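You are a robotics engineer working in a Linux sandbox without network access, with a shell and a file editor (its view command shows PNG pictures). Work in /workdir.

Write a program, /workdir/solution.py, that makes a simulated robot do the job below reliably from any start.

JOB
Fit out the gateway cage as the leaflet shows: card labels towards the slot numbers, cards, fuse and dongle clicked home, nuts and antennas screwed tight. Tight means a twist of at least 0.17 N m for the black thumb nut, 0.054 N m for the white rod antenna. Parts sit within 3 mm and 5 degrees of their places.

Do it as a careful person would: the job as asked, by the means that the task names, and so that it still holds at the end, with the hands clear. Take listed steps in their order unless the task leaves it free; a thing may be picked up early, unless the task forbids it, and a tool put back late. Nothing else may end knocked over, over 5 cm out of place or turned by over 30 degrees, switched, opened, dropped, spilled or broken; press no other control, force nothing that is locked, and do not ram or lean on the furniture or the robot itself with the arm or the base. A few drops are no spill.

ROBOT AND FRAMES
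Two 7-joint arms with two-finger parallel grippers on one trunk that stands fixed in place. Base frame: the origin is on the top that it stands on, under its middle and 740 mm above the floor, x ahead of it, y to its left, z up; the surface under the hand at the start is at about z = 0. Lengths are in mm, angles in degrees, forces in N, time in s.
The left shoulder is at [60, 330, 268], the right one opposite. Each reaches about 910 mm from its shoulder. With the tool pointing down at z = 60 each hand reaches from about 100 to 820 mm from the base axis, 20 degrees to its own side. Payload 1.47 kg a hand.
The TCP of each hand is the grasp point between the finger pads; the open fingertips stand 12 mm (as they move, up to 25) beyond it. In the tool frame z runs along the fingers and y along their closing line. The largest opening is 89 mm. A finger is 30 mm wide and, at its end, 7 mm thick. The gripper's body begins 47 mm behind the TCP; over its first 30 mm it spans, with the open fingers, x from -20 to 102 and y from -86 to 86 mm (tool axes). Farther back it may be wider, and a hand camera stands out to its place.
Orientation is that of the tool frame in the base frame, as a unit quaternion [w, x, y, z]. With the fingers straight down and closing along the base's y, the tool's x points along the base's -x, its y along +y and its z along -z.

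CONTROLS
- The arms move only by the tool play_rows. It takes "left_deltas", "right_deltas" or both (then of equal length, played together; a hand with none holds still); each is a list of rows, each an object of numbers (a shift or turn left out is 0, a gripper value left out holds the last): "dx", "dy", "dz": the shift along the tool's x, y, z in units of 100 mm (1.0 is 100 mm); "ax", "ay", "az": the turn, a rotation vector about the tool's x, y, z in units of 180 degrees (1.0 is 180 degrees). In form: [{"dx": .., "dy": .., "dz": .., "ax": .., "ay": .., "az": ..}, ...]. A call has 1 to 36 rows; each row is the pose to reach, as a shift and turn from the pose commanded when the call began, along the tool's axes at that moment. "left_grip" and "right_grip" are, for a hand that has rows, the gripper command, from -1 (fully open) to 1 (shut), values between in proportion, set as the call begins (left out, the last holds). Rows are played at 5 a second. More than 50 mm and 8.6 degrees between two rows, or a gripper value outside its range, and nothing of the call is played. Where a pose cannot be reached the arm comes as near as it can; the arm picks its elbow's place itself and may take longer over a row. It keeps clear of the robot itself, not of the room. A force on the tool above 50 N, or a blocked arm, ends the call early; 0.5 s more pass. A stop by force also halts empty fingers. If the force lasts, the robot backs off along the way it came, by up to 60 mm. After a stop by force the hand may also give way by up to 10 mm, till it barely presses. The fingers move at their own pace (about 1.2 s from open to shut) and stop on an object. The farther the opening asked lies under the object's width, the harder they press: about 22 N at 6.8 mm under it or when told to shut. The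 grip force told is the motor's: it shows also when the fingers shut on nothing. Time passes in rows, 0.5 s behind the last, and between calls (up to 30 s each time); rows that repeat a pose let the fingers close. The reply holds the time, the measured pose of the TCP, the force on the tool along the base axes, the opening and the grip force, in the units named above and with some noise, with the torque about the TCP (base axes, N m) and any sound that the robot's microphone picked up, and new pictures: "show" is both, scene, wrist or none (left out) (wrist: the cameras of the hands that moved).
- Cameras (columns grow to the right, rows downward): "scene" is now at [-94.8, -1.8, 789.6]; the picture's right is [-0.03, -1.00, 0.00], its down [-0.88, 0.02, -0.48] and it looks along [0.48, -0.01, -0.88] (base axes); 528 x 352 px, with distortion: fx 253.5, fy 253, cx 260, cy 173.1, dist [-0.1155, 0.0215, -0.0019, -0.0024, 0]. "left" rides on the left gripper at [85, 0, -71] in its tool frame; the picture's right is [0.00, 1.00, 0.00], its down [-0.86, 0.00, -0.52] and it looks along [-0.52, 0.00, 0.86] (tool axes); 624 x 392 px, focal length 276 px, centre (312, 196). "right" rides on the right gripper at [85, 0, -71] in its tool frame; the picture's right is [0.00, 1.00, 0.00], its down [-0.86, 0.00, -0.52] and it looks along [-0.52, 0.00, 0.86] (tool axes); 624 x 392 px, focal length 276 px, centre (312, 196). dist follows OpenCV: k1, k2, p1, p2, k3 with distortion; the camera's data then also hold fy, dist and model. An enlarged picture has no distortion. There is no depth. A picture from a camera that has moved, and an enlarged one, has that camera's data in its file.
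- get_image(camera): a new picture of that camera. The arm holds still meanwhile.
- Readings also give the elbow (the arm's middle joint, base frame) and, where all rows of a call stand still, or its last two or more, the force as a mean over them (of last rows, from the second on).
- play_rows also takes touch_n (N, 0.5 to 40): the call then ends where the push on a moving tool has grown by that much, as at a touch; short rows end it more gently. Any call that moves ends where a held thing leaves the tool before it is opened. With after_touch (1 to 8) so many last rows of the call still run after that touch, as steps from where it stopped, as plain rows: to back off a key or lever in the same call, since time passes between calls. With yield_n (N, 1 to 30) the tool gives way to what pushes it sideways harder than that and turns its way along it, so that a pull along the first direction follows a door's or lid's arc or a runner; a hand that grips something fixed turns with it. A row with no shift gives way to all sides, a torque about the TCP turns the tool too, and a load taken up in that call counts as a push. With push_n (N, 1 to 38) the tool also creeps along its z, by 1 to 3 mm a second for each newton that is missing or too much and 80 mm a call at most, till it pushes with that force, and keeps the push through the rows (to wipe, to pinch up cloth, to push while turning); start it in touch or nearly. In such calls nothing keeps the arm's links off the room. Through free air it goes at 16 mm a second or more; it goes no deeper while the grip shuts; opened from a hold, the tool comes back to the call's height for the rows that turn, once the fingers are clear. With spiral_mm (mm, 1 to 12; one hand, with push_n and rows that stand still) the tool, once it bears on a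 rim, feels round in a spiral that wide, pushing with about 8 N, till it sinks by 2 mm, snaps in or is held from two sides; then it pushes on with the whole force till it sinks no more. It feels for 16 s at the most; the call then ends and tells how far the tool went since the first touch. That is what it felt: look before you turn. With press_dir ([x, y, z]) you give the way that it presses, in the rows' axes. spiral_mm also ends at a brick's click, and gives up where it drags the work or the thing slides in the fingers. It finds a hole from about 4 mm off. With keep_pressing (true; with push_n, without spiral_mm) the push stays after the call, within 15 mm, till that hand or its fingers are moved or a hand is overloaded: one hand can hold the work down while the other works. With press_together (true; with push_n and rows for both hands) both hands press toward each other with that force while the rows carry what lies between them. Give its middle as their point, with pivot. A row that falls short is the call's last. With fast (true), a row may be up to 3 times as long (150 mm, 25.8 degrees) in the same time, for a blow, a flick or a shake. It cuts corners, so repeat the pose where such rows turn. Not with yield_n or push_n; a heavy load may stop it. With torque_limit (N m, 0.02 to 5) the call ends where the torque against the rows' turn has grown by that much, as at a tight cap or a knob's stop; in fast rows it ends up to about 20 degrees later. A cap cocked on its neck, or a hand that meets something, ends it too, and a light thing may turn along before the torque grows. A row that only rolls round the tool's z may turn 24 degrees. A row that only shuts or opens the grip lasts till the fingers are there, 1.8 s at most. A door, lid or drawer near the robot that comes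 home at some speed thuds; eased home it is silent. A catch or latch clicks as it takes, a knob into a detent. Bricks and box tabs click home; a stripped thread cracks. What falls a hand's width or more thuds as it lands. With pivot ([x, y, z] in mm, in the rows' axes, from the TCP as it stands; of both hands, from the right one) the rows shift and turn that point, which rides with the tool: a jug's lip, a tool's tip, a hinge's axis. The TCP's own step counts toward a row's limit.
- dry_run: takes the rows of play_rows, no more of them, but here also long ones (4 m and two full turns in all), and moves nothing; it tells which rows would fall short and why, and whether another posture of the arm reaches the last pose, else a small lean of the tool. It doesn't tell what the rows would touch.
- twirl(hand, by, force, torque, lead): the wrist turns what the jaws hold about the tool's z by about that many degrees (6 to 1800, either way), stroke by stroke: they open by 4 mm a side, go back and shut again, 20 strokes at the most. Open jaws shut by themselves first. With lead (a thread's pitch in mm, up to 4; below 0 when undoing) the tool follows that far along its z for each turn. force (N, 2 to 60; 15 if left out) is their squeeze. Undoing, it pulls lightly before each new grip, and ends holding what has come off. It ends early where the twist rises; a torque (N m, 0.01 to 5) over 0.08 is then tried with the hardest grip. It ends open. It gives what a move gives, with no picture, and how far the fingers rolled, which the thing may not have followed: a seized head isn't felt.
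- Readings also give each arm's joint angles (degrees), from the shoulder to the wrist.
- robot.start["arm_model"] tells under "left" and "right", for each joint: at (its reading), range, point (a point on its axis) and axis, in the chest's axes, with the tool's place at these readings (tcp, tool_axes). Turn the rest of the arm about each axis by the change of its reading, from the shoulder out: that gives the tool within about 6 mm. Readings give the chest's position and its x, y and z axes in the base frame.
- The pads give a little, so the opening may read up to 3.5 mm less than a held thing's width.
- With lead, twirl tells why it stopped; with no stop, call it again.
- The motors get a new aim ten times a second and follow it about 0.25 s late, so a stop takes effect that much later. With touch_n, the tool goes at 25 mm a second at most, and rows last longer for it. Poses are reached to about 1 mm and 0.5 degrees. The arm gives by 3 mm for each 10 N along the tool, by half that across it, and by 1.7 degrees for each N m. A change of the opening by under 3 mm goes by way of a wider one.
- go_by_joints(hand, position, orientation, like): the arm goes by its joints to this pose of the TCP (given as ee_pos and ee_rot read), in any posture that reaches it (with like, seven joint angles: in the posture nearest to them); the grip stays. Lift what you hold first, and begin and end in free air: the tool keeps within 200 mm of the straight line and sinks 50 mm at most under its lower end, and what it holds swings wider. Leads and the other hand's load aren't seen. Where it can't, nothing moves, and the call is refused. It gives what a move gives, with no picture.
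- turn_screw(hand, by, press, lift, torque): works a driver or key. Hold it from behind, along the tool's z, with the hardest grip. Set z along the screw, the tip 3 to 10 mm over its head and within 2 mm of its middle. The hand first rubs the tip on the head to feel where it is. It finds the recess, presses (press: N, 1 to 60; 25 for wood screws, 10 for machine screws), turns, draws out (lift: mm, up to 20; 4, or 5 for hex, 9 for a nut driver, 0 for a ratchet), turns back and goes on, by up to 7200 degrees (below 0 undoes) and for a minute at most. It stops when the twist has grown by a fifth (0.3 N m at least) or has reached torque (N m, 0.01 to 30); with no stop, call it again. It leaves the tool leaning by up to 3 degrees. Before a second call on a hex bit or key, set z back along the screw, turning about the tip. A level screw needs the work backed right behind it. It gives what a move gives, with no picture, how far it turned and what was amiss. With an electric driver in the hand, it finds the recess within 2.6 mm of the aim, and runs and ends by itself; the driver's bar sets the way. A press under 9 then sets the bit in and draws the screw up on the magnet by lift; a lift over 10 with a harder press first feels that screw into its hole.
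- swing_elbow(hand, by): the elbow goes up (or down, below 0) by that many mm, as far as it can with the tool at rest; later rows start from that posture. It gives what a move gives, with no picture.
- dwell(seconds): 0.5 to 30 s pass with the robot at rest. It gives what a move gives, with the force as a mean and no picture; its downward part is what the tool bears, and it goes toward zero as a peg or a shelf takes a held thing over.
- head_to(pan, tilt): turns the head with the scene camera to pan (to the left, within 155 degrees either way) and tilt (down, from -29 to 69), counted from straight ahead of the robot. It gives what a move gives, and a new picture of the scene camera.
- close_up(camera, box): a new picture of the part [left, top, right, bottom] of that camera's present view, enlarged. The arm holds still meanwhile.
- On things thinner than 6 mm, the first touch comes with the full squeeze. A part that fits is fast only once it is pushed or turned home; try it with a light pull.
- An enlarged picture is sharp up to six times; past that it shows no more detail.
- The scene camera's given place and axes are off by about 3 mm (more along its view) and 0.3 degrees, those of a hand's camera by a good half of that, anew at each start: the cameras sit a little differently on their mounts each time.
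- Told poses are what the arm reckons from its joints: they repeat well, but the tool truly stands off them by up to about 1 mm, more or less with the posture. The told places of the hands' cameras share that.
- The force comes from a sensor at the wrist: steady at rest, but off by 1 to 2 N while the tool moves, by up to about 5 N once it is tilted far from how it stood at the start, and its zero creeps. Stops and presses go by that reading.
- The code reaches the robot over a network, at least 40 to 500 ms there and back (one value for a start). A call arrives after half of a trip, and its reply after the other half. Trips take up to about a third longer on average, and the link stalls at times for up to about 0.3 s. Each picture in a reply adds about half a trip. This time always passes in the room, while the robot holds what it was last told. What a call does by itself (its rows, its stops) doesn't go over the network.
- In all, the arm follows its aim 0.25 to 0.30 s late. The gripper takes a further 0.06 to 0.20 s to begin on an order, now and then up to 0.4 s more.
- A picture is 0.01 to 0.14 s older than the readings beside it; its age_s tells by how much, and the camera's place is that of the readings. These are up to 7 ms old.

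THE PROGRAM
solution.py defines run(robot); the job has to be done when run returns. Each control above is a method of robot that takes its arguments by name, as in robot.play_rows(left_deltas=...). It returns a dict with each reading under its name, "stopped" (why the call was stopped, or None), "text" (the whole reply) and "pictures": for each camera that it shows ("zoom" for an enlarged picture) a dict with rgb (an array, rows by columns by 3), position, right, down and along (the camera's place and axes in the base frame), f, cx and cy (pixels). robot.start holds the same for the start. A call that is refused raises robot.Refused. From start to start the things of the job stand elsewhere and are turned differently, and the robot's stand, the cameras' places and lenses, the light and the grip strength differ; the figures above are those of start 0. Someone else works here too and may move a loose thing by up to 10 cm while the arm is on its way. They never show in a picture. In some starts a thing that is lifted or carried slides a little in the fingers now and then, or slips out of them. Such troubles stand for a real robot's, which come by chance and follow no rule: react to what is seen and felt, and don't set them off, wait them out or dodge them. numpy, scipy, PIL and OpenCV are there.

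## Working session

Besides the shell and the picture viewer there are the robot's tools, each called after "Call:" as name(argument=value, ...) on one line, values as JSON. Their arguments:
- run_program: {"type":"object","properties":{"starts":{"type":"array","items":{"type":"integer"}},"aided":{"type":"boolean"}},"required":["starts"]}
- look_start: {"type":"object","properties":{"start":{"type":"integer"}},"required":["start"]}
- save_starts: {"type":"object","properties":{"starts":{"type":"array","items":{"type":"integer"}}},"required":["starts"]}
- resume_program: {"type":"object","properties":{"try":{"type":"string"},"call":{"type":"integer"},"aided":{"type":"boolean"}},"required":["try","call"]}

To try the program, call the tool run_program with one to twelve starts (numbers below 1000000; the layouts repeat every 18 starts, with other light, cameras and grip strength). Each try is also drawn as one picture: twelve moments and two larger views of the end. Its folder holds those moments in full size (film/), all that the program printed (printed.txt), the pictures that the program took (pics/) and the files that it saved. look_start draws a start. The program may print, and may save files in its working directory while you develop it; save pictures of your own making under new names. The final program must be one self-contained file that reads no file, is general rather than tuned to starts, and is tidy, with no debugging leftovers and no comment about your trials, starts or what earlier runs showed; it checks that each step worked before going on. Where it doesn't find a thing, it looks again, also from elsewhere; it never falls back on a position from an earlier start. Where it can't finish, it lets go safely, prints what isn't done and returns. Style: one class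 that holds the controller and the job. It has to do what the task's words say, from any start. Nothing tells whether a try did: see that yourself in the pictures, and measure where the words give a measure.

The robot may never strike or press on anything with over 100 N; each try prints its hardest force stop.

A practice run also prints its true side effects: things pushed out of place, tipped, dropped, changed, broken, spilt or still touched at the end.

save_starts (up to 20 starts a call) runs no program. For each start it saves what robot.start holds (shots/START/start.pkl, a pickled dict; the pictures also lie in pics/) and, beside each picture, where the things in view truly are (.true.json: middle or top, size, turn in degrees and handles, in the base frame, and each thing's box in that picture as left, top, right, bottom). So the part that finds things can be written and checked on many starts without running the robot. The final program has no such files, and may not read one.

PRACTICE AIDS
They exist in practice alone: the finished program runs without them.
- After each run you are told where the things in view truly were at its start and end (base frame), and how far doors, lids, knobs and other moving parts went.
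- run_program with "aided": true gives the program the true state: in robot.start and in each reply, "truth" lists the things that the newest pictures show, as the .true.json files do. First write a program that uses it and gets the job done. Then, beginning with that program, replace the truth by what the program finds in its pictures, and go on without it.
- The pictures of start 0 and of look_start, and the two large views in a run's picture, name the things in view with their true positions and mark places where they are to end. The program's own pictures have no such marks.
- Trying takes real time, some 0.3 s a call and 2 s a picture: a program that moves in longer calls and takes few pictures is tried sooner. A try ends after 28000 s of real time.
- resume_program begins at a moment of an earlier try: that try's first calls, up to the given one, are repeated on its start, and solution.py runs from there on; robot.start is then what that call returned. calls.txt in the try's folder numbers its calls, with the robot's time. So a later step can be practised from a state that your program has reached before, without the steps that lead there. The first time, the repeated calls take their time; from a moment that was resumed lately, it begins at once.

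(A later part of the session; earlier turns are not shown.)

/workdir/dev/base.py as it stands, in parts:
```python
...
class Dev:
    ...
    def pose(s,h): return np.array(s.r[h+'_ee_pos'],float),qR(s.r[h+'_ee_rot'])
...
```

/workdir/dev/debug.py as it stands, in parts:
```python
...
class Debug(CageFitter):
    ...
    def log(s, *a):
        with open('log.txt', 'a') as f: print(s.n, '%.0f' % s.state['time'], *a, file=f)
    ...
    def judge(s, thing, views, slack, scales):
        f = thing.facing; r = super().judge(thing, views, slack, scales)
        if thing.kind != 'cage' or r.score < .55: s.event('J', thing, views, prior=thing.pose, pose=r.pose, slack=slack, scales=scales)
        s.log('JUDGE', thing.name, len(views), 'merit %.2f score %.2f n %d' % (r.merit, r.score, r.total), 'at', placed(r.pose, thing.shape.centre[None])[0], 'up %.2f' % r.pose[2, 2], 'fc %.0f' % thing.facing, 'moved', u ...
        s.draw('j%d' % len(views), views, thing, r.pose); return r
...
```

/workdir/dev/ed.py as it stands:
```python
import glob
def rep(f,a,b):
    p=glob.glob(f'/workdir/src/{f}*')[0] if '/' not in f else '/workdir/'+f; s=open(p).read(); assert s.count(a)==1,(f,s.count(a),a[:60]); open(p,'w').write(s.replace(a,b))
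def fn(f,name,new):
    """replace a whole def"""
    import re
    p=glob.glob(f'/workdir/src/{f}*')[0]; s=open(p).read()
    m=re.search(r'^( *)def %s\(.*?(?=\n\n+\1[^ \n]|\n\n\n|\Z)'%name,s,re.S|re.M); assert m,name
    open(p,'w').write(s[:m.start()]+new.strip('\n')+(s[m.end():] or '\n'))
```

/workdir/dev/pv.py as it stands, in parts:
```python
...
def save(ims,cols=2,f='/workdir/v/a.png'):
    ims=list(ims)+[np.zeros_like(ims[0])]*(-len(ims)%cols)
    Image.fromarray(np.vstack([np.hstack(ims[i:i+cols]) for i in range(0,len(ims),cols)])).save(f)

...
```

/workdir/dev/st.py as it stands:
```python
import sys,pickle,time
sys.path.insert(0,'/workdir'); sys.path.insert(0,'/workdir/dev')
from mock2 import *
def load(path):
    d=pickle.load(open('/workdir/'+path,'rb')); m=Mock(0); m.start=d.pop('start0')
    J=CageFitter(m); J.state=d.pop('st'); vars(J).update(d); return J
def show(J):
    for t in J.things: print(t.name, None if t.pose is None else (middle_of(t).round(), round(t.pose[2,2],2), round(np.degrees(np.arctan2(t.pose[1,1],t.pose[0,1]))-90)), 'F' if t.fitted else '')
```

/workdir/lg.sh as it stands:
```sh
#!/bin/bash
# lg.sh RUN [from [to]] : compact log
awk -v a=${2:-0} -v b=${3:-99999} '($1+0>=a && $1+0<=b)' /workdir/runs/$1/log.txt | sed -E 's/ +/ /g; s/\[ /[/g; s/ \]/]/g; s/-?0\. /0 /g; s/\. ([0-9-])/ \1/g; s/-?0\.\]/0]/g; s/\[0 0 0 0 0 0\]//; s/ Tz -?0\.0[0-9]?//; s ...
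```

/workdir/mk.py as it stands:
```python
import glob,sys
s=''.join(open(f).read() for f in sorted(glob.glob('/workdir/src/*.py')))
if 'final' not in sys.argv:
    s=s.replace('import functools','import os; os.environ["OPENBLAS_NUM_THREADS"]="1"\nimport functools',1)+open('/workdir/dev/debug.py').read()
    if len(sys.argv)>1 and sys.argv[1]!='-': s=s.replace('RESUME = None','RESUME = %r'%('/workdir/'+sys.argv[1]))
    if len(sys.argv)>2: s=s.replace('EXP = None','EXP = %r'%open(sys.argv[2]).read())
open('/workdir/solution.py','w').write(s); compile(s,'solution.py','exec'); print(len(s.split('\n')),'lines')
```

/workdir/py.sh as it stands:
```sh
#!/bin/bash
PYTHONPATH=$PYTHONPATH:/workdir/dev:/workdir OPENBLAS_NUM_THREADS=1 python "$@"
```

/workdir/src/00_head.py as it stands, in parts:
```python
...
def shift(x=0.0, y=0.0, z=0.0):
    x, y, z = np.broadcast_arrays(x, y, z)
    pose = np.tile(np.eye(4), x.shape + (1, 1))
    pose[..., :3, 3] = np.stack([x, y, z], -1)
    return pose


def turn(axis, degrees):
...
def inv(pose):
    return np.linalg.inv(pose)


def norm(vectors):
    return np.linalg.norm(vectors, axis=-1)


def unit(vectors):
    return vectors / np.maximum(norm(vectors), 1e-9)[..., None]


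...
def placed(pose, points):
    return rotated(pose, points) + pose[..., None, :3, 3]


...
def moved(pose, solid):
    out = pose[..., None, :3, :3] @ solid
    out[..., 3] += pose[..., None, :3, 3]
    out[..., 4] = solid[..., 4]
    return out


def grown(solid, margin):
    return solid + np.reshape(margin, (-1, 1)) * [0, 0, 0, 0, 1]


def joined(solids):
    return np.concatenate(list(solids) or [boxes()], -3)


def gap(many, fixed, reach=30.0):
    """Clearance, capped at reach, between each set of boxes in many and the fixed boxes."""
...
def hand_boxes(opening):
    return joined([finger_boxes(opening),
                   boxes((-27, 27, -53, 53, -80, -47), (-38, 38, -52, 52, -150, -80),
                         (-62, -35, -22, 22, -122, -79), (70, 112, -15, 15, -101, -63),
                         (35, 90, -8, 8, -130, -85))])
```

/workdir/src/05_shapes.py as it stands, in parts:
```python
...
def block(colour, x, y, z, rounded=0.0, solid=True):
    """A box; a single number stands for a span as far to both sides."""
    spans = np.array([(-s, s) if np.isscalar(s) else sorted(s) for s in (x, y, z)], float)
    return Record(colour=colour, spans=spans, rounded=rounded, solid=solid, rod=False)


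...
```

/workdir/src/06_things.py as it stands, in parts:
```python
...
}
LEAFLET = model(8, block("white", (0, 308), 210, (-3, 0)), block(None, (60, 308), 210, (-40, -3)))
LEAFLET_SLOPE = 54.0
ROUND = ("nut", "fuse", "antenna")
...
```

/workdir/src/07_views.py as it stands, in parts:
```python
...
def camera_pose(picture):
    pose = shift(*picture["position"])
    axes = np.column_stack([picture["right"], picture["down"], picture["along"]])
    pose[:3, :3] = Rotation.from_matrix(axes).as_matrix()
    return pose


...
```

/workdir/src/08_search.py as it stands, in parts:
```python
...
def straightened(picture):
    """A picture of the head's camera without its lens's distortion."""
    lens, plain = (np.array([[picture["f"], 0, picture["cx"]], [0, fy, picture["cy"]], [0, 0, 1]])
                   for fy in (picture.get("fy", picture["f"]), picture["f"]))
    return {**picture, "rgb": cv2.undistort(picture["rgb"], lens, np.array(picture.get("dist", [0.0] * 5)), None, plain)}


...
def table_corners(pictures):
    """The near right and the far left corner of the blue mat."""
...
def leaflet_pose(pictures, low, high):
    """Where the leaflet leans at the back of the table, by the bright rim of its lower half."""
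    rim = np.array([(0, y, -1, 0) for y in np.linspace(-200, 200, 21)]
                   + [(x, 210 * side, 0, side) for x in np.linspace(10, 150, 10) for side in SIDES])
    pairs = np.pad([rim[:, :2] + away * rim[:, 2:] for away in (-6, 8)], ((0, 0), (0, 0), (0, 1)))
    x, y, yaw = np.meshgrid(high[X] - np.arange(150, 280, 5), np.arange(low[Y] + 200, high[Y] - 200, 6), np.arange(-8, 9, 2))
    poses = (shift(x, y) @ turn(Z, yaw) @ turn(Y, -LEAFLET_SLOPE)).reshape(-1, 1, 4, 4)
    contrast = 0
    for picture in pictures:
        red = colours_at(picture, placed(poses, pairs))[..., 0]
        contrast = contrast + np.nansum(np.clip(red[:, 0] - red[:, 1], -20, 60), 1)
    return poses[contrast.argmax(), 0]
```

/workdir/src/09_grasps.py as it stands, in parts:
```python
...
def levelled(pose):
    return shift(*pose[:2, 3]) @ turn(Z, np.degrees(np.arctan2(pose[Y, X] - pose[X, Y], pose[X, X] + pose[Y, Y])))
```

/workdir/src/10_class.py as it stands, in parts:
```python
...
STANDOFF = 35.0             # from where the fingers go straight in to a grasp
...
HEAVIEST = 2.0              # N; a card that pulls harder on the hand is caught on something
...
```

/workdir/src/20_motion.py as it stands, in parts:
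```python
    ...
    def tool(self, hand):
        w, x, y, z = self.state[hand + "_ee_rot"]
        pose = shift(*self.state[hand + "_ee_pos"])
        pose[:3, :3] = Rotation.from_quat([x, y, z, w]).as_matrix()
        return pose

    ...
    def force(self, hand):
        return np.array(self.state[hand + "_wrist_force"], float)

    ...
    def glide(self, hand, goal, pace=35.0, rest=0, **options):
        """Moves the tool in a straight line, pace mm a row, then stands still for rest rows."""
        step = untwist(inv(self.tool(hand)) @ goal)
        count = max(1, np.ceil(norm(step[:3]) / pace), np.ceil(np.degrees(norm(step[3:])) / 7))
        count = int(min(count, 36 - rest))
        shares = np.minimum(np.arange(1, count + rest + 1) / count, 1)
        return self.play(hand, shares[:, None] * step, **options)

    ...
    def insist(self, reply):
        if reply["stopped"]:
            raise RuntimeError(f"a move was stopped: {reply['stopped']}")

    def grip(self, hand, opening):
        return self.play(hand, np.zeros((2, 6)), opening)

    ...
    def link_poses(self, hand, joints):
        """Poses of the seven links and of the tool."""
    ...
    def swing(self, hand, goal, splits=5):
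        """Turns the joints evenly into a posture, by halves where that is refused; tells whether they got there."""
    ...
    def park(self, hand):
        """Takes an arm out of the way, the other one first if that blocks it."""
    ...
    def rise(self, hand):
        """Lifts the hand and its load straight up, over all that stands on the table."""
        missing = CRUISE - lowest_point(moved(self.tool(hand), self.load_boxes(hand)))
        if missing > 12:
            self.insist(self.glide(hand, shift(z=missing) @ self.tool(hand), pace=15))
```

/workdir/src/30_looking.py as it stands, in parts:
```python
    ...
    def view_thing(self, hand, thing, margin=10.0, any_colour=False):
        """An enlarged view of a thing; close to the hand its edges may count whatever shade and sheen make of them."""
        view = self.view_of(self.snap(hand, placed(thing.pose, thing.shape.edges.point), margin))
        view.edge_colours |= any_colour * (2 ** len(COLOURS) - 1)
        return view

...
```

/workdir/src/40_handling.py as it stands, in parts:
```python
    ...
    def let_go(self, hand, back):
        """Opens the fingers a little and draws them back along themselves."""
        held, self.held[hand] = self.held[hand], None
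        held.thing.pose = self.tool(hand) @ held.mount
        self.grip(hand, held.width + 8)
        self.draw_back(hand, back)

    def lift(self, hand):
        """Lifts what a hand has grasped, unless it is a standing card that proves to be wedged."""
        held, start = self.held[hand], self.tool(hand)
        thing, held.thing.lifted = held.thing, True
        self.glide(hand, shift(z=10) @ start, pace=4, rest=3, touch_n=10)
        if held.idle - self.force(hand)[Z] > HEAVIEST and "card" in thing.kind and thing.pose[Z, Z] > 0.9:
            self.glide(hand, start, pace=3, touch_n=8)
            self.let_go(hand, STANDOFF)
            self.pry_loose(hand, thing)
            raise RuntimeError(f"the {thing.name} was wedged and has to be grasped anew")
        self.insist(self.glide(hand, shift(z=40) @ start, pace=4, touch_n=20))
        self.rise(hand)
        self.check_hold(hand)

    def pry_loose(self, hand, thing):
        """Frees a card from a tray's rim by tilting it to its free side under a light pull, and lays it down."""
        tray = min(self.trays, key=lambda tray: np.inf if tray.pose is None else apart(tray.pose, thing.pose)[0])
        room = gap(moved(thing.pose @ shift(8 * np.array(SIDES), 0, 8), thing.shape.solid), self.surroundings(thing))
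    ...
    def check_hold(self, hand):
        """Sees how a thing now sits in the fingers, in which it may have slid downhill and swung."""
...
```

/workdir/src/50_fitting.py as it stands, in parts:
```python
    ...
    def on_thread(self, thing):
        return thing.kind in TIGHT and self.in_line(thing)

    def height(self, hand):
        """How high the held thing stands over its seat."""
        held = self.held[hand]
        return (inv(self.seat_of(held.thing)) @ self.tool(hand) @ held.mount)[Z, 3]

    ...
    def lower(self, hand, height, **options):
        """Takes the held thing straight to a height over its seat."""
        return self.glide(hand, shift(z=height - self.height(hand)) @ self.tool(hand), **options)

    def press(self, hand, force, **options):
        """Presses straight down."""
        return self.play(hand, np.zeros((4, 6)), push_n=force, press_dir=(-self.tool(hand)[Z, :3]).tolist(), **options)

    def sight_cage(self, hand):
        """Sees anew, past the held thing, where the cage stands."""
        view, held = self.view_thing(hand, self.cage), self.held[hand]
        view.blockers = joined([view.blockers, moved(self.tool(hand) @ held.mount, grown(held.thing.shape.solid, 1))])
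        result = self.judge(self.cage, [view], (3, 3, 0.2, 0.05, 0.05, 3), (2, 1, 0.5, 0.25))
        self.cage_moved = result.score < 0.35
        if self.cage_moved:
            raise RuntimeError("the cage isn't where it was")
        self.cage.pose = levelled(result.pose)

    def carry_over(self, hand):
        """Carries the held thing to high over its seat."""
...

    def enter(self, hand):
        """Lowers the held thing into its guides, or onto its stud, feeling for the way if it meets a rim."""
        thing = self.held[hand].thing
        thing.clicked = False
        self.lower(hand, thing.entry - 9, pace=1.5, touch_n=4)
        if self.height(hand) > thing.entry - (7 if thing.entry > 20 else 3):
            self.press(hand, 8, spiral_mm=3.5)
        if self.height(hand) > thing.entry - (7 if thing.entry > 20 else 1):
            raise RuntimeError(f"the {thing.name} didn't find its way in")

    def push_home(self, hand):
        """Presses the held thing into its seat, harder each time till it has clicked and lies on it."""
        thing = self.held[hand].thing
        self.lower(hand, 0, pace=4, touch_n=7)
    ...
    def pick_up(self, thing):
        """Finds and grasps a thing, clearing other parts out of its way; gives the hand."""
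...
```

View /workdir/v/b.png

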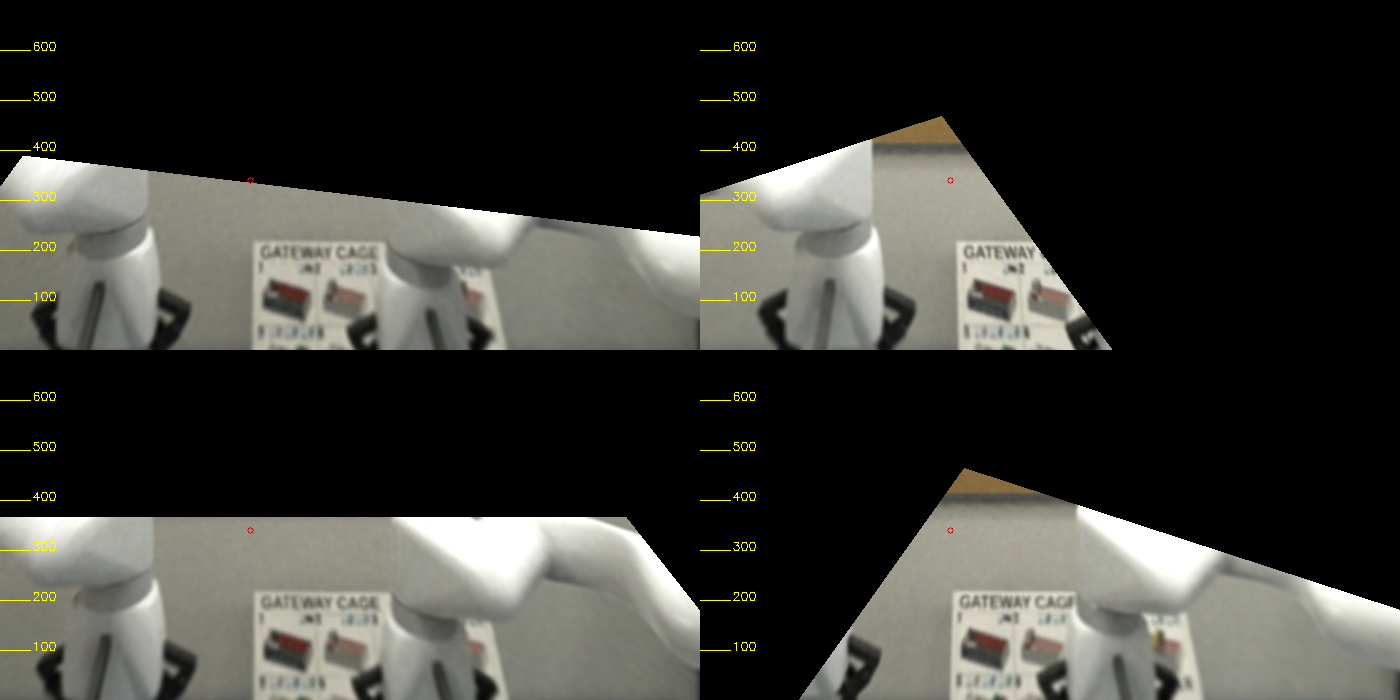

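```bash
cd /workdir
for r in runs/029* runs/032*; do b=$(basename $r); ./lg.sh $b | awk -v b=$b '/PART/{p=$4" "$5} /touch_n: (10|20)\}/{ match($0,/F \[[^]]*\]/); f=substr($0,RSTART+3,RLENGTH-4); split(f,a," "); if (a[3]<-2.6 || $0 ~ /TOUCH/) print b,p,$0}'; done | cut -c1-190
cat > dev/x6.py <<'E'
import pickle
d=pickle.load(open('/workdir/runs/032_start45/state0549.pkl','rb'))
s.room,s.table=d['room'],d['table']
s.park('left'); s.grip('right',16.4); s.park('right')
a=np.array([22,19,0,65,-4,83,-52.]); stop=np.array([30.1,36.5,0.6,60.3,-6.1,73.2,-50.8]); b=np.array([36,47,1,61,-7,65,-50.])
s.swing('right',a)
P=s.link_poses('right',stop)[-1]
s.glide('right',P,pace=10,touch_n=4)
P=s.tool('right')
for v in ((50,0,0),(0,0,-60),(0,50,-65),(0,-50,-20)):
    s.log('PROBE',v); s.glide('right',shift(*v)@P,pace=2,touch_n=4); s.glide('right',P,pace=10)
s.glide('right',shift(0,-50,90)@P,pace=10,touch_n=4); Q=s.tool('right')
s.log('PROBE high'); s.glide('right',shift(50,0,0)@Q,pace=2,touch_n=4); s.glide('right',Q,pace=10)
for k in range(3):
    s.swing('right',a); s.swing('right',b)
E
python mk.py - dev/x6.py
```

```text
029_start18 yellow card 393 685 l [0 -0.1 -10 0 0 0] {touch_n: 10} @ [488.8 351.5 113.2] F [-0.4 -0.7 -2.8] w 30.0 28.1
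029_start27 yellow card 490 752 l [0 0.1 -10 0 0 0] {touch_n: 10} @ [492.6 253.3 113.2] F [-0.6 -0.5 -3.] w 29.9 25.3 Tz -0.1
029_start27 yellow card 575 890 l [0 0.3 -10 0 0 0] {touch_n: 10} @ [428.3 216.7 115.9] F [-1 -0.6 -3.] w 29.9 25.1
029_start27 yellow card 604 940 l [0.1 -0.2 -10 0 0 0] {touch_n: 10} @ [428.5 217.6 115.7] F [-1.3 -1.6 -2.8] w 29.9 25.4
029_start27 yellow card 778 1210 l [0.1 -0.3 -10 0 0 0] {touch_n: 10} @ [428.6 218 117.3] F [-0.6 -0.4 -3.6] w 29.9 25.4
032_start45 yellow card 410 609 l [-0.1 -0.1 -10 0 0 0] {touch_n: 10} @ [492.5 252.2 114.2] F [-0.3 -0.1 -2.9] w 30.1 26.5
032_start47 antenna of 1267 2597 l [0.4 -0.1 -10 0 0 0] {touch_n: 10} @ [444.6 -88.1 166.8] F [1.5 1.5 -5.] w 13.2 27.7 | row 5 (left hand): TOUCH 
032_start47 antenna of 1268 2600 l [2.4 -1.2 -38.9 -0.2 0.5 0] {touch_n: 20} @ [441.5 -88.3 197.2] F [-3.7 1.8 -17.8] w 14.0 28.4
2050 lines
```

Call:
run_program(starts=[45], aided=true)

```text
start 45: the program ran to its end; ended at 67 s after 23 calls; force stops 0; side effects: none; picture: runs/033_start45/film.png
truly, at the start (base frame, mm): gateway cage middle [336.0, -160.0, 51.0], turned -90.0 degrees; white dust filter middle [408.0, -521.0, 48.0], turned -90.0 degrees; lock bar middle [264.0, 125.0, 16.0], turned -90.0 degrees; red supply card middle [408.0, 84.0, 48.0], turned -91.0 degrees; green input card middle [453.0, -161.0, 8.0], turned 177.0 degrees; yellow radio card middle [492.0, 252.0, 49.0], turned -47.0 degrees; black logic card middle [217.0, -114.0, 8.0], turned -16.0 degrees; green input card middle [409.0, 164.0, 48.0], turned -91.0 degrees; blue network card middle [246.0, 35.0, 20.0], turned 180.0 degrees; orange radio card middle [626.0, 118.0, 8.0], turned -1.0 degrees; black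 thumb nut middle [316.0, 50.0, 13.0], turned 20.0 degrees; black thumb nut middle [160.0, 25.0, 9.0], turned 77.0 degrees; brown fuse carrier middle [419.0, -301.0, 17.0], turned 107.0 degrees; purple licence dongle middle [286.0, -470.0, 26.0], turned -90.0 degrees; white rod antenna middle [286.0, -365.0, 36.0], turned -90.0 degrees; white rod antenna middle [286.0, -415.0, 36.0], turned -90.0 degrees
truly, at the end (base frame, mm): gateway cage middle [336.0, -160.0, 51.0], turned -90.0 degrees; lock bar middle [264.0, 125.0, 16.0], turned -90.0 degrees; red supply card middle [408.0, 84.0, 48.0], turned -91.0 degrees; green input card middle [453.0, -161.0, 8.0], turned 177.0 degrees; yellow radio card middle [492.0, 252.0, 49.0], turned -47.0 degrees; black logic card middle [217.0, -114.0, 8.0], turned -16.0 degrees; green input card middle [409.0, 164.0, 48.0], turned -91.0 degrees; blue network card middle [246.0, 35.0, 20.0], turned 180.0 degrees; orange radio card middle [626.0, 118.0, 8.0], turned -1.0 degrees; black thumb nut middle [316.0, 50.0, 13.0], turned 20.0 degrees; black thumb nut middle [160.0, 25.0, 9.0], turned 77.0 degrees; brown fuse carrier middle [419.0, -301.0, 17.0], turned 107.0 degrees; gateway leaflet middle [632.0, -215.0, 133.0], turned -93.0 degrees; card tray middle [356.0, 125.0, 17.0], turned -91.0 degrees; blue test lead middle [380.0, 325.0, 3.0]; grey test lead middle [380.0, 385.0, 3.0]
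```

```bash
cd /workdir; W=170 ./lg.sh 033_start45; grep -o '"name": "gateway leaflet[^}]*' -h shots/9/pics/*scene*.true.json | head -2; python3 -c "
import json,glob
for f in glob.glob('/workdir/shots/9/pics/*scene*.true.json'):
    for t in (lambda j: j if isinstance(j,list) else j.get('things',j))(json.load(open(f))):
        if 'leaf' in str(t): print(t)"
```

```text
1 1 . go_b l [54 -20 -16 99 -6 100 -142.]  @ [364.2 142.3 447.4] F [0 -0.1 -0.3] w 88.7 0.0
2 4 . go_b l [9 -32 0 72 0 115 -60]  @ [281.4 299.2 665.] F [0.4 -0.4 0] w 88.7 0.1
3 6 r  {g0.63} @ [411.8 -209.7 269.9] F [-0.2 0.1 0.1] w 16.7 0.1
4 9 . go_b r [-23 -32 0 72 -1 115 -59.]  @ [262.2 -424.2 665.2] F [-0.4 -0.3 0.5] w 16.7 0.1
5 11 . go_b r [22 19 1 64 -4 83 -52.]  @ [629.3 -117 417.7] F [-0.6 0.2 0.2] w 16.7 0.1
6 19 r [107.6 -33.1 143.3 1.6 -1.1 -8.8] {touch_n: 4} @ [659.9 -2.3 281.6] F [-1.6 -1.1 2.3] w 16.7 0.0
6 19 PROBE (50, 0, 0)
7 24 r [5.9 48.6 10.2 0 0 0] {touch_n: 4} @ [699.5 -2.3 280.9] F [-5.7 -2.4 0.6] w 16.1 0.1 Tz -0.1 | row 22 (right hand): TOUCH 
8 25 r [-4.9 -38.3 -8.9 0.2 0 -0.2]  @ [659.1 -2.8 281.] F [-0.1 -0.5 0.1] w 16.7 0.0
8 25 PROBE (0, 0, -60)
9 29 r [-1.1 -11.2 58.3 -0.2 0.2 0] {touch_n: 4} @ [659.1 -1.8 258.2] F [-1.2 0.1 0.2] w 16.7 0.1 | row 14 (right hand): TOUCH 
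10 30 r [0.3 5.5 -22.8 -0.1 0.1 0]  @ [660.5 -3.2 281.7] F [-0.2 -0.6 0.3] w 16.7 0.1
10 30 PROBE (0, 50, -65)
11 38 r [47.9 -20.1 64.2 -0.1 -0.4 -0.2] {touch_n: 4} @ [659.5 48.3 217.1] F [-0.3 -0.3 0.3] w 16.7 0.1
12 41 r [-48.3 19.6 -63.3 -0.1 0.1 0]  @ [659.8 -2.8 281.6] F [-0.2 -0.3 0.6] w 16.7 0.0
12 41 PROBE (0, -50, -20)
13 47 r [-49.7 2.1 19.4 -0.1 0.1 0] {touch_n: 4} @ [660 -51.8 262.6] F [-1.7 1.1 2.1] w 16.4 0.1
14 48 r [49.7 -2.3 -18.2 0 -0.2 0]  @ [659.8 -2.5 280.1] F [0 -0.3 0.5] w 16.7 0.0
15 53 r [-46.6 24.7 -89.8 0 0 0] {touch_n: 4} @ [659.8 -52.5 372.] F [0 -0.3 0.3] w 16.7 0.0
15 53 PROBE high
16 57 r [5.9 48.6 10.2 0 0 0] {touch_n: 4} @ [682.6 -52.8 371.3] F [-0.1 -0.5 0.3] w 16.7 0.0 | [right hand out of reach, approached as far as the arm can: row 13 (row 13
17 58 r [-2.4 -22 -5.6 0.6 0 0.1]  @ [659.5 -52.7 371.7] F [-0.4 -0.6 0.5] w 16.7 0.1
18 59 . go_b r [22 19 0 66 -4 83 -52.]  @ [628.7 -118.1 418.1] F [-0.1 -0.1 0.1] w 16.7 0.0
19 60 . go_b r [36 47 2 60 -8 66 -50]  @ [638.1 74.2 162.] F [-0.2 0.9 -0.1] w 16.7 0.0
20 62 . go_b r [23 19 -1 65 -3 83 -52.]  @ [629.6 -118.4 420] F [-0.7 -0.5 1.5] w 16.7 0.0
21 63 . go_b r [34 47 4 60 -9 66 -49.]  @ [638.7 73.9 161.7] F [-0.5 -0.1 -0.2] w 16.7 0.1
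22 65 . go_b r [21 19 1 65 -4 83 -52.]  @ [629.3 -118.1 419.6] F [-0.5 -0.8 0.2] w 16.7 0.1
23 67 . go_b r [35 47 2 61 -8 65 -50]  @ [639.1 73.3 163.7] F [-0.5 0 0.1] w 16.7 0.0
23 67 DUMP cpu 1
```

```bash
cd /workdir; f=$(grep -l leaflet -r --include=*.true.json shots runs/00* runs/01[01]* 2>/dev/null | head -400 | awk 'NR%40==1'); for x in $f; do python3 -c "
import json,sys
j=json.load(open('$x'))
j=j if isinstance(j,list) else [v for k in j.values() if isinstance(k,list) for v in k]
for t in j:
    if 'leaflet' in str(t): print('$x'[:22],t)"; done | cut -c1-260; cat > /tmp/a.py <<'E'
from st import *
np.set_printoptions(precision=0,suppress=True,linewidth=200)
J=load('runs/032_start45/state0549.pkl')
T=J.tool('right'); T[:3,3]=659.1,-1.8,258.2
H=moved(T,hand_boxes(16.7))
for h in H: print(h[:,3],h[:,4],gap(h[None,None],J.room[4:6],100))
E
./py.sh /tmp/a.py
```

```text
[671.  -3. 257.] [16.  4. 21.] [17.]
[677.  -4. 263.] [ 9.  4. 16.] [19.]
[672.  -4. 289.] [16.  9. 14.] [37.]
[683.  -7. 314.] [10.  8. 30.] [32.]
[696.  -9. 321.] [10. 11. 25.] [38.]
[648.  -0. 252.] [16.  4. 21.] [33.]
[641.   1. 256.] [ 9.  4. 16.] [44.]
[635.   0. 282.] [16.  9. 14.] [63.]
[616.   2. 301.] [10.  8. 30.] [78.]
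[600.   4. 302.] [10. 11. 25.] [93.]
[647.  -2. 320.] [27. 53. 16.] [56.]
[636.  -3. 371.] [38. 52. 35.] [89.]
[633. -51. 355.] [14. 22. 22.] [92.]
[654.  88. 342.] [21. 15. 19.] [81.]
[646.  59. 366.] [28.  8. 22.] [100.]
```

```bash
cd /workdir; cat > /tmp/a.py <<'E'
from st import *
import glob,json
from PIL import Image
r='runs/032_start45'
ims=[]
for f,box in ((glob.glob(r+'/pics/058_*.json')[0],(20,0,420,130)),(r+'/pics/002_scene.json',(235,30,335,150))):
    j=json.load(open(f)); j['rgb']=np.array(Image.open(f[:-4]+'png').convert('RGB'))
    if 'scene' in f: j=straightened(j)
    s=3 if box[0]==20 else 4
    im=cv2.resize(j['rgb'][box[1]:box[3],box[0]:box[2]],None,fx=s,fy=s,interpolation=cv2.INTER_CUBIC)
    for u in range(box[0]//20*20+20,box[2],20): cv2.putText(im,str(u),((u-box[0])*s,10),0,.35,(255,0,0)); im[:15,(u-box[0])*s]=(255,0,0)
    for v in range(box[1]//20*20+20,box[3],20): cv2.putText(im,str(v),(0,(v-box[1])*s),0,.35,(255,0,0)); im[(v-box[1])*s,:15]=(255,0,0)
    ims.append(np.pad(im,((0,0),(0,1200-im.shape[1]),(0,0))))
Image.fromarray(np.vstack(ims)).save('v/b.png')
E
./py.sh /tmp/a.py
```

```text
(no output)
```

View /workdir/v/b.png

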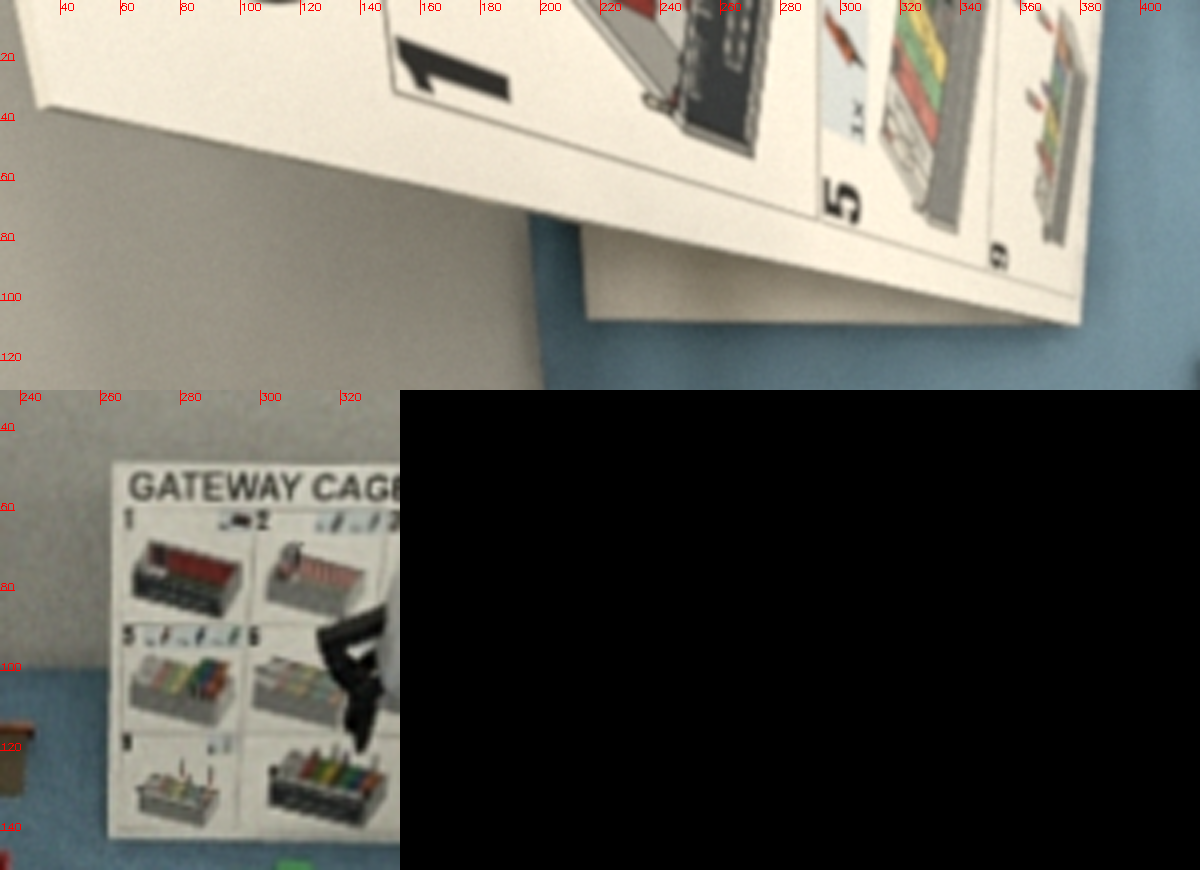

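```bash
cd /workdir; cat > /tmp/a.py <<'E'
from st import *
import glob,json
np.set_printoptions(precision=1,suppress=True)
r='runs/032_start45'
A,B=(json.load(open(f)) for f in (glob.glob(r+'/pics/058_*.json')[0],r+'/pics/002_scene.json'))
def ray(j,u,v):
    P=camera_pose(j); return P[:3,3],unit(P[:3,:3]@[(u-j['cx'])/j['f'],(v-j['cy'])/j['f'],1])
def tri(*rays):
    M=sum(np.eye(3)-np.outer(d,d) for o,d in rays); b=sum((np.eye(3)-np.outer(d,d))@o for o,d in rays); p=np.linalg.solve(M,b)
    return p,[norm(np.cross(p-o,d)) for o,d in rays]
t=tri(ray(A,36,35.5),ray(B,263,48.3)); b=tri(ray(A,380,108),ray(B,262,142.3)); print(t,b); d=t[0]-b[0]; print(norm(d),np.degrees(np.arctan2(d[2],norm(d[:2]))))
o,d=ray(A,215.5,107); print(o-d*o[2]/d[2])
J=load(r+'/state0549.pkl'); bx=J.room[4].copy(); bx[:,4]-=8; print([(np.array(s)*bx[:,4])@bx[:,:3].T+bx[:,3] for s in ((1,1,1),(-1,1,1))])
E
./py.sh /tmp/a.py
```

```text
(array([677. ,  -8.1, 265.8]), [np.float64(0.15114923303468428), np.float64(0.15114923303477076)]) (array([529.9,  -7.2,   3. ]), [np.float64(1.0514458288149526), np.float64(1.0514458288149622)])
301.1352059854256 60.77140022214428
[723.3 -10.2   0. ]
[array([718.3, -10.4, 249.2]), array([537.3,  -4.1,   0. ])]
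```

```bash
cd /workdir
cat > /tmp/e.py <<'E'
from ed import *
rep('06','block("white", (0, 308), 210, (-3, 0)), block(None, (60, 308), 210, (-40, -3)))','block("white", (0, 303), 210, (-3, 0)), block(None, (60, 303), 210, (-40, -3)))')
rep('06','LEAFLET_SLOPE = 54.0','LEAFLET_SLOPE = 61.5')
E
./py.sh /tmp/e.py; python mk.py; cat > /tmp/a.py <<'E'
from st import *
import glob,json
from PIL import Image
ims=[]
for r in sorted(glob.glob('runs/029*')+glob.glob('runs/032*')+glob.glob('runs/021_start1[02]')):
    pics=[]
    for f in sorted(glob.glob(r+'/pics/00[123]_scene.json')):
        j=json.load(open(f)); j['rgb']=np.array(Image.open(f[:-4]+'png').convert('RGB')); pics.append(straightened(j))
    low,high=table_corners(pics); P=leaflet_pose(pics,low,high); j=pics[1]
    print(r[9:],P[:2,3].round(),round(np.degrees(np.arctan2(-P[0,1],P[1,1]))),end='; ')
    l=placed(inv(camera_pose(j))@P,np.array([(0,-210,0),(0,210,0),(303,210,0),(303,-210,0.)]))
    uv=[j['cx'],j['cy']]+j['f']*l[:,:2]/l[:,2:]; c=uv.mean(0); s=1.6
    M=np.array([[s,0,140-s*c[0]],[0,s,95-s*c[1]]]); im=cv2.warpAffine(j['rgb'],M,(280,190))
    cv2.polylines(im,[((uv@M[:,:2].T+M[:,2])*16).astype(np.int32)],True,(255,0,255),1,cv2.LINE_AA,4); ims.append(im)
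Image.fromarray(np.vstack([np.hstack(ims[i:i+5]) for i in range(0,20,5)])).save('v/b.png')
E
./py.sh /tmp/a.py
```

```text
2050 lines
start10 [ 531. -130.] 2; start12 [548. -54.] 0; start18 [543. -64.] 0; start22 [ 546. -166.] 0; start23 [ 540. -160.] 0; start25 [545.  22.] 0; start27 [ 535. -218.] -2; start29 [514. -10.] 0; start34 [ 545. -192.] 0; start35 [ 561. -168.] 0; start37 [ 550. -124.] 0; start38 [ 543. -158.] 0; start39 [ 532. -116.] 0; start42 [ 497. -246.] 0; start44 [ 546. -108.] -2; start45 [ 535. -214.] -2; start47 [506.  -8.] 0; start49 [558. 232.] -2; start50 [529. -32.] 0; start51 [549. 156.] 0; 
```

View /workdir/v/b.png

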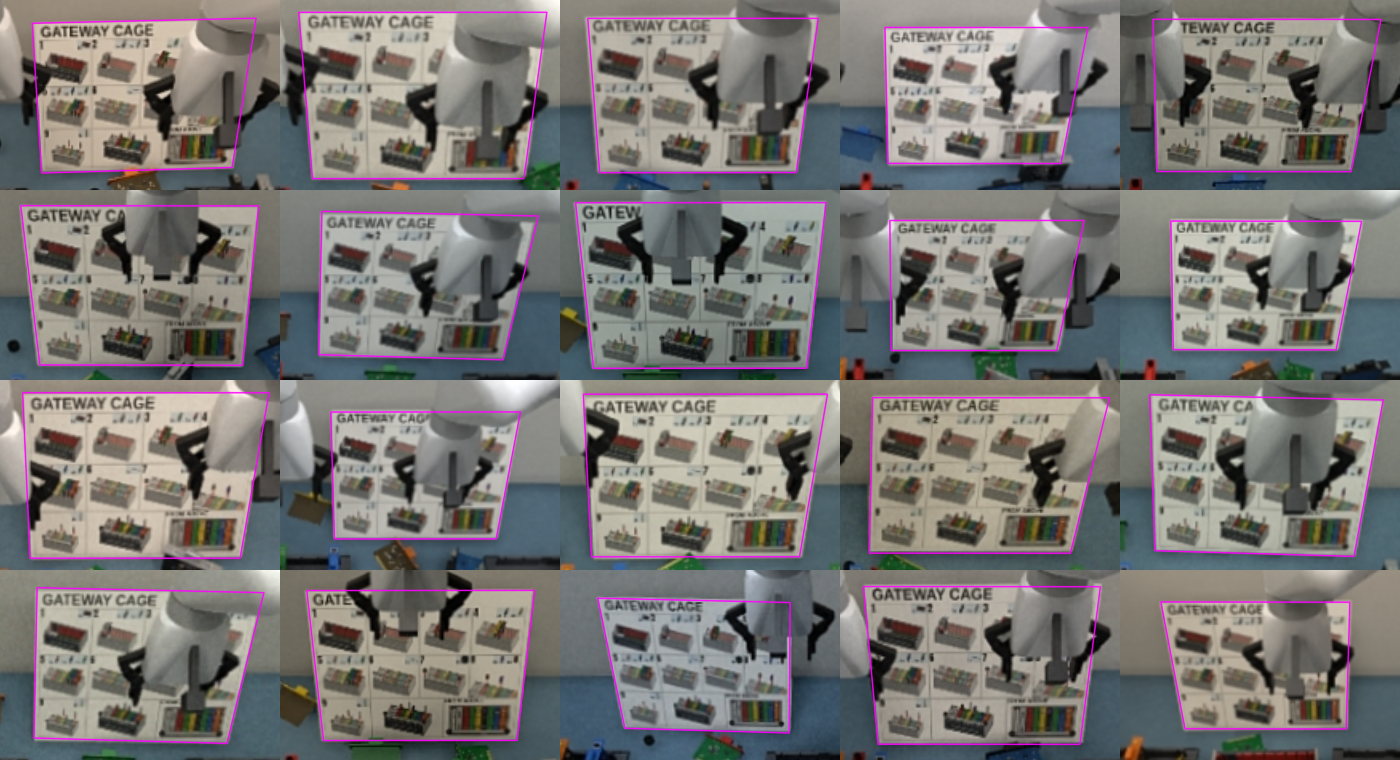

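```bash
cd /workdir; cat > /tmp/e.py <<'E'
from ed import *
rep('06','(0, 303), 210, (-3, 0)), block(None, (60, 303)','(0, 299), 210, (-3, 0)), block(None, (60, 299)')
rep('08','poses = (shift(x, y) @ turn(Z, yaw)','poses = (shift(x, y, 4) @ turn(Z, yaw)')
fn('40','lift','''    def tug(self, hand, heaviest=np.inf):
        """Lifts the held thing a little and tells whether it came; if it is caught, sets it back and lets go."""
        held, start = self.held[hand], self.tool(hand)
        stopped = self.glide(hand, shift(z=10) @ start, pace=4, rest=3, touch_n=6)["stopped"]
        caught = stopped or held.idle - self.force(hand)[Z] > heaviest
        if caught:
            self.glide(hand, start, pace=3, touch_n=10)
            self.let_go(hand, STANDOFF)
        return not caught

    def lift(self, hand):
        """Lifts what a hand has grasped, unless it is caught: a standing card on its tray, another part on the cage."""
        thing = self.held[hand].thing
        thing.lifted = True
        standing = "card" in thing.kind and thing.pose[Z, Z] > 0.9
        if not self.tug(hand, HEAVIEST if standing else np.inf):
            if standing:
                self.pry_loose(hand, thing)
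            else:
                self.cage_moved = True
            raise RuntimeError(f"the {thing.name} was caught and has to be grasped anew")
        self.insist(self.glide(hand, shift(z=30) @ self.tool(hand), pace=4, touch_n=20))
        self.rise(hand)
        self.check_hold(hand)
''')
fn('50','sight_cage','''    def sight_cage(self, hand):
        """Sees anew, past what the hand holds, where the cage stands."""
        view, held = self.view_thing(hand, self.cage), self.held[hand]
        if held:
            view.blockers = joined([view.blockers, moved(self.tool(hand) @ held.mount, grown(held.thing.shape.solid, 1))])
        result = self.judge(self.cage, [view], (3, 3, 0.2, 0.05, 0.05, 3), (2, 1, 0.5, 0.25))
        self.cage_moved = result.score < 0.35
        if self.cage_moved:
            raise RuntimeError("the cage isn't where it was")
        self.cage.pose = levelled(result.pose)
''')
fn('50','enter','''    def enter(self, hand):
        """Lowers the held thing into its guides, or onto its stud, feeling for the way if it meets a rim."""
        thing = self.held[hand].thing
        thing.clicked = False
        inside = thing.entry - min(thing.entry / 4, 7)
        self.lower(hand, thing.entry - 9, pace=1.5, touch_n=4)
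        if self.height(hand) > inside:
            self.press(hand, 8, spiral_mm=3.5)
        if self.height(hand) > inside + 0.5:
            self.press(hand, 1)
            self.tug(hand)
            raise RuntimeError(f"the {thing.name} didn't find its way in")
''')
rep('50','''                self.rise(hand)
                hand = self.pick_up(thing)
                if not self.on_thread(thing):
''','''                self.rise(hand)
                self.sight_cage(hand)
                hand = self.pick_up(thing)
                if not self.on_thread(thing):
                    self.lift(hand)
''')
E
./py.sh /tmp/e.py; for r in runs/032*; do echo "== $r"; grep SAY $r/log.txt | grep -v "is fitted" | cut -c1-120 | head -12; done
```

```text
== runs/032_start37
672 1079 SAY the nut 1 has moved
== runs/032_start38
== runs/032_start39
576 876 SAY the green card of slot 5 slipped out of the fingers
947 1718 SAY the antenna of slot 3 slipped out of the fingers
948 1719 SAY a move was stopped: stopped (right hand): the held thing left the tool; the commanded pose is now the measu
== runs/032_start42
372 585 SAY the black card of slot 4 slipped out of the fingers
373 586 SAY a move was stopped: stopped in row 2 (right hand): the held thing left the tool; the commanded pose is now t
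1034 2017 SAY the antenna of slot 7 slipped out of the fingers
1035 2018 SAY a move was stopped: stopped (left hand): the held thing left the tool; the commanded pose is now the measu
1119 2144 SAY the antenna of slot 7 didn't find its way in
== runs/032_start44
454 720 SAY the orange card of slot 7 slipped out of the fingers
667 1040 SAY the nut 1 has moved
== runs/032_start45
454 693 SAY the yellow card of slot 3 was wedged and has to be grasped anew
549 836 SAY a move was stopped: stopped (right hand): the force on the tool passed its limit at 50 N (the readings are f
757 1152 SAY the lock bar slipped out of the fingers
== runs/032_start47
389 642 SAY the black card of slot 4 has moved
991 1939 SAY the fingers didn't get round the fuse
1021 2005 SAY there is no way to the seat of the fuse
1244 2551 SAY the antenna of slot 7 didn't stay on its thread
1271 2604 SAY the antenna of slot 7 slipped out of the fingers
1434 2866 SAY the antenna of slot 7 isn't to be seen
1658 3218 SAY the antenna of slot 7 isn't to be seen
1758 3380 SAY the antenna of slot 7 isn't to be seen
1871 3558 SAY the antenna of slot 7 isn't to be seen
1983 3728 SAY the antenna of slot 7 isn't to be seen
2208 4074 SAY the antenna of slot 7 isn't to be seen
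2319 4247 SAY the antenna of slot 7 isn't to be seen
== runs/032_start49
1040 1982 SAY the antenna of slot 7 slipped out of the fingers
1041 1984 SAY a move was stopped: stopped (right hand): the held thing left the tool; the commanded pose is now the meas
== runs/032_start50
981 2035 SAY the dongle slipped out of the fingers
1069 2188 SAY the dongle doesn't sit in its place
== runs/032_start51
387 586 SAY the black card of slot 4 slipped out of the fingers
388 587 SAY a move was stopped: stopped (right hand): the held thing left the tool; the commanded pose is now the measur
```

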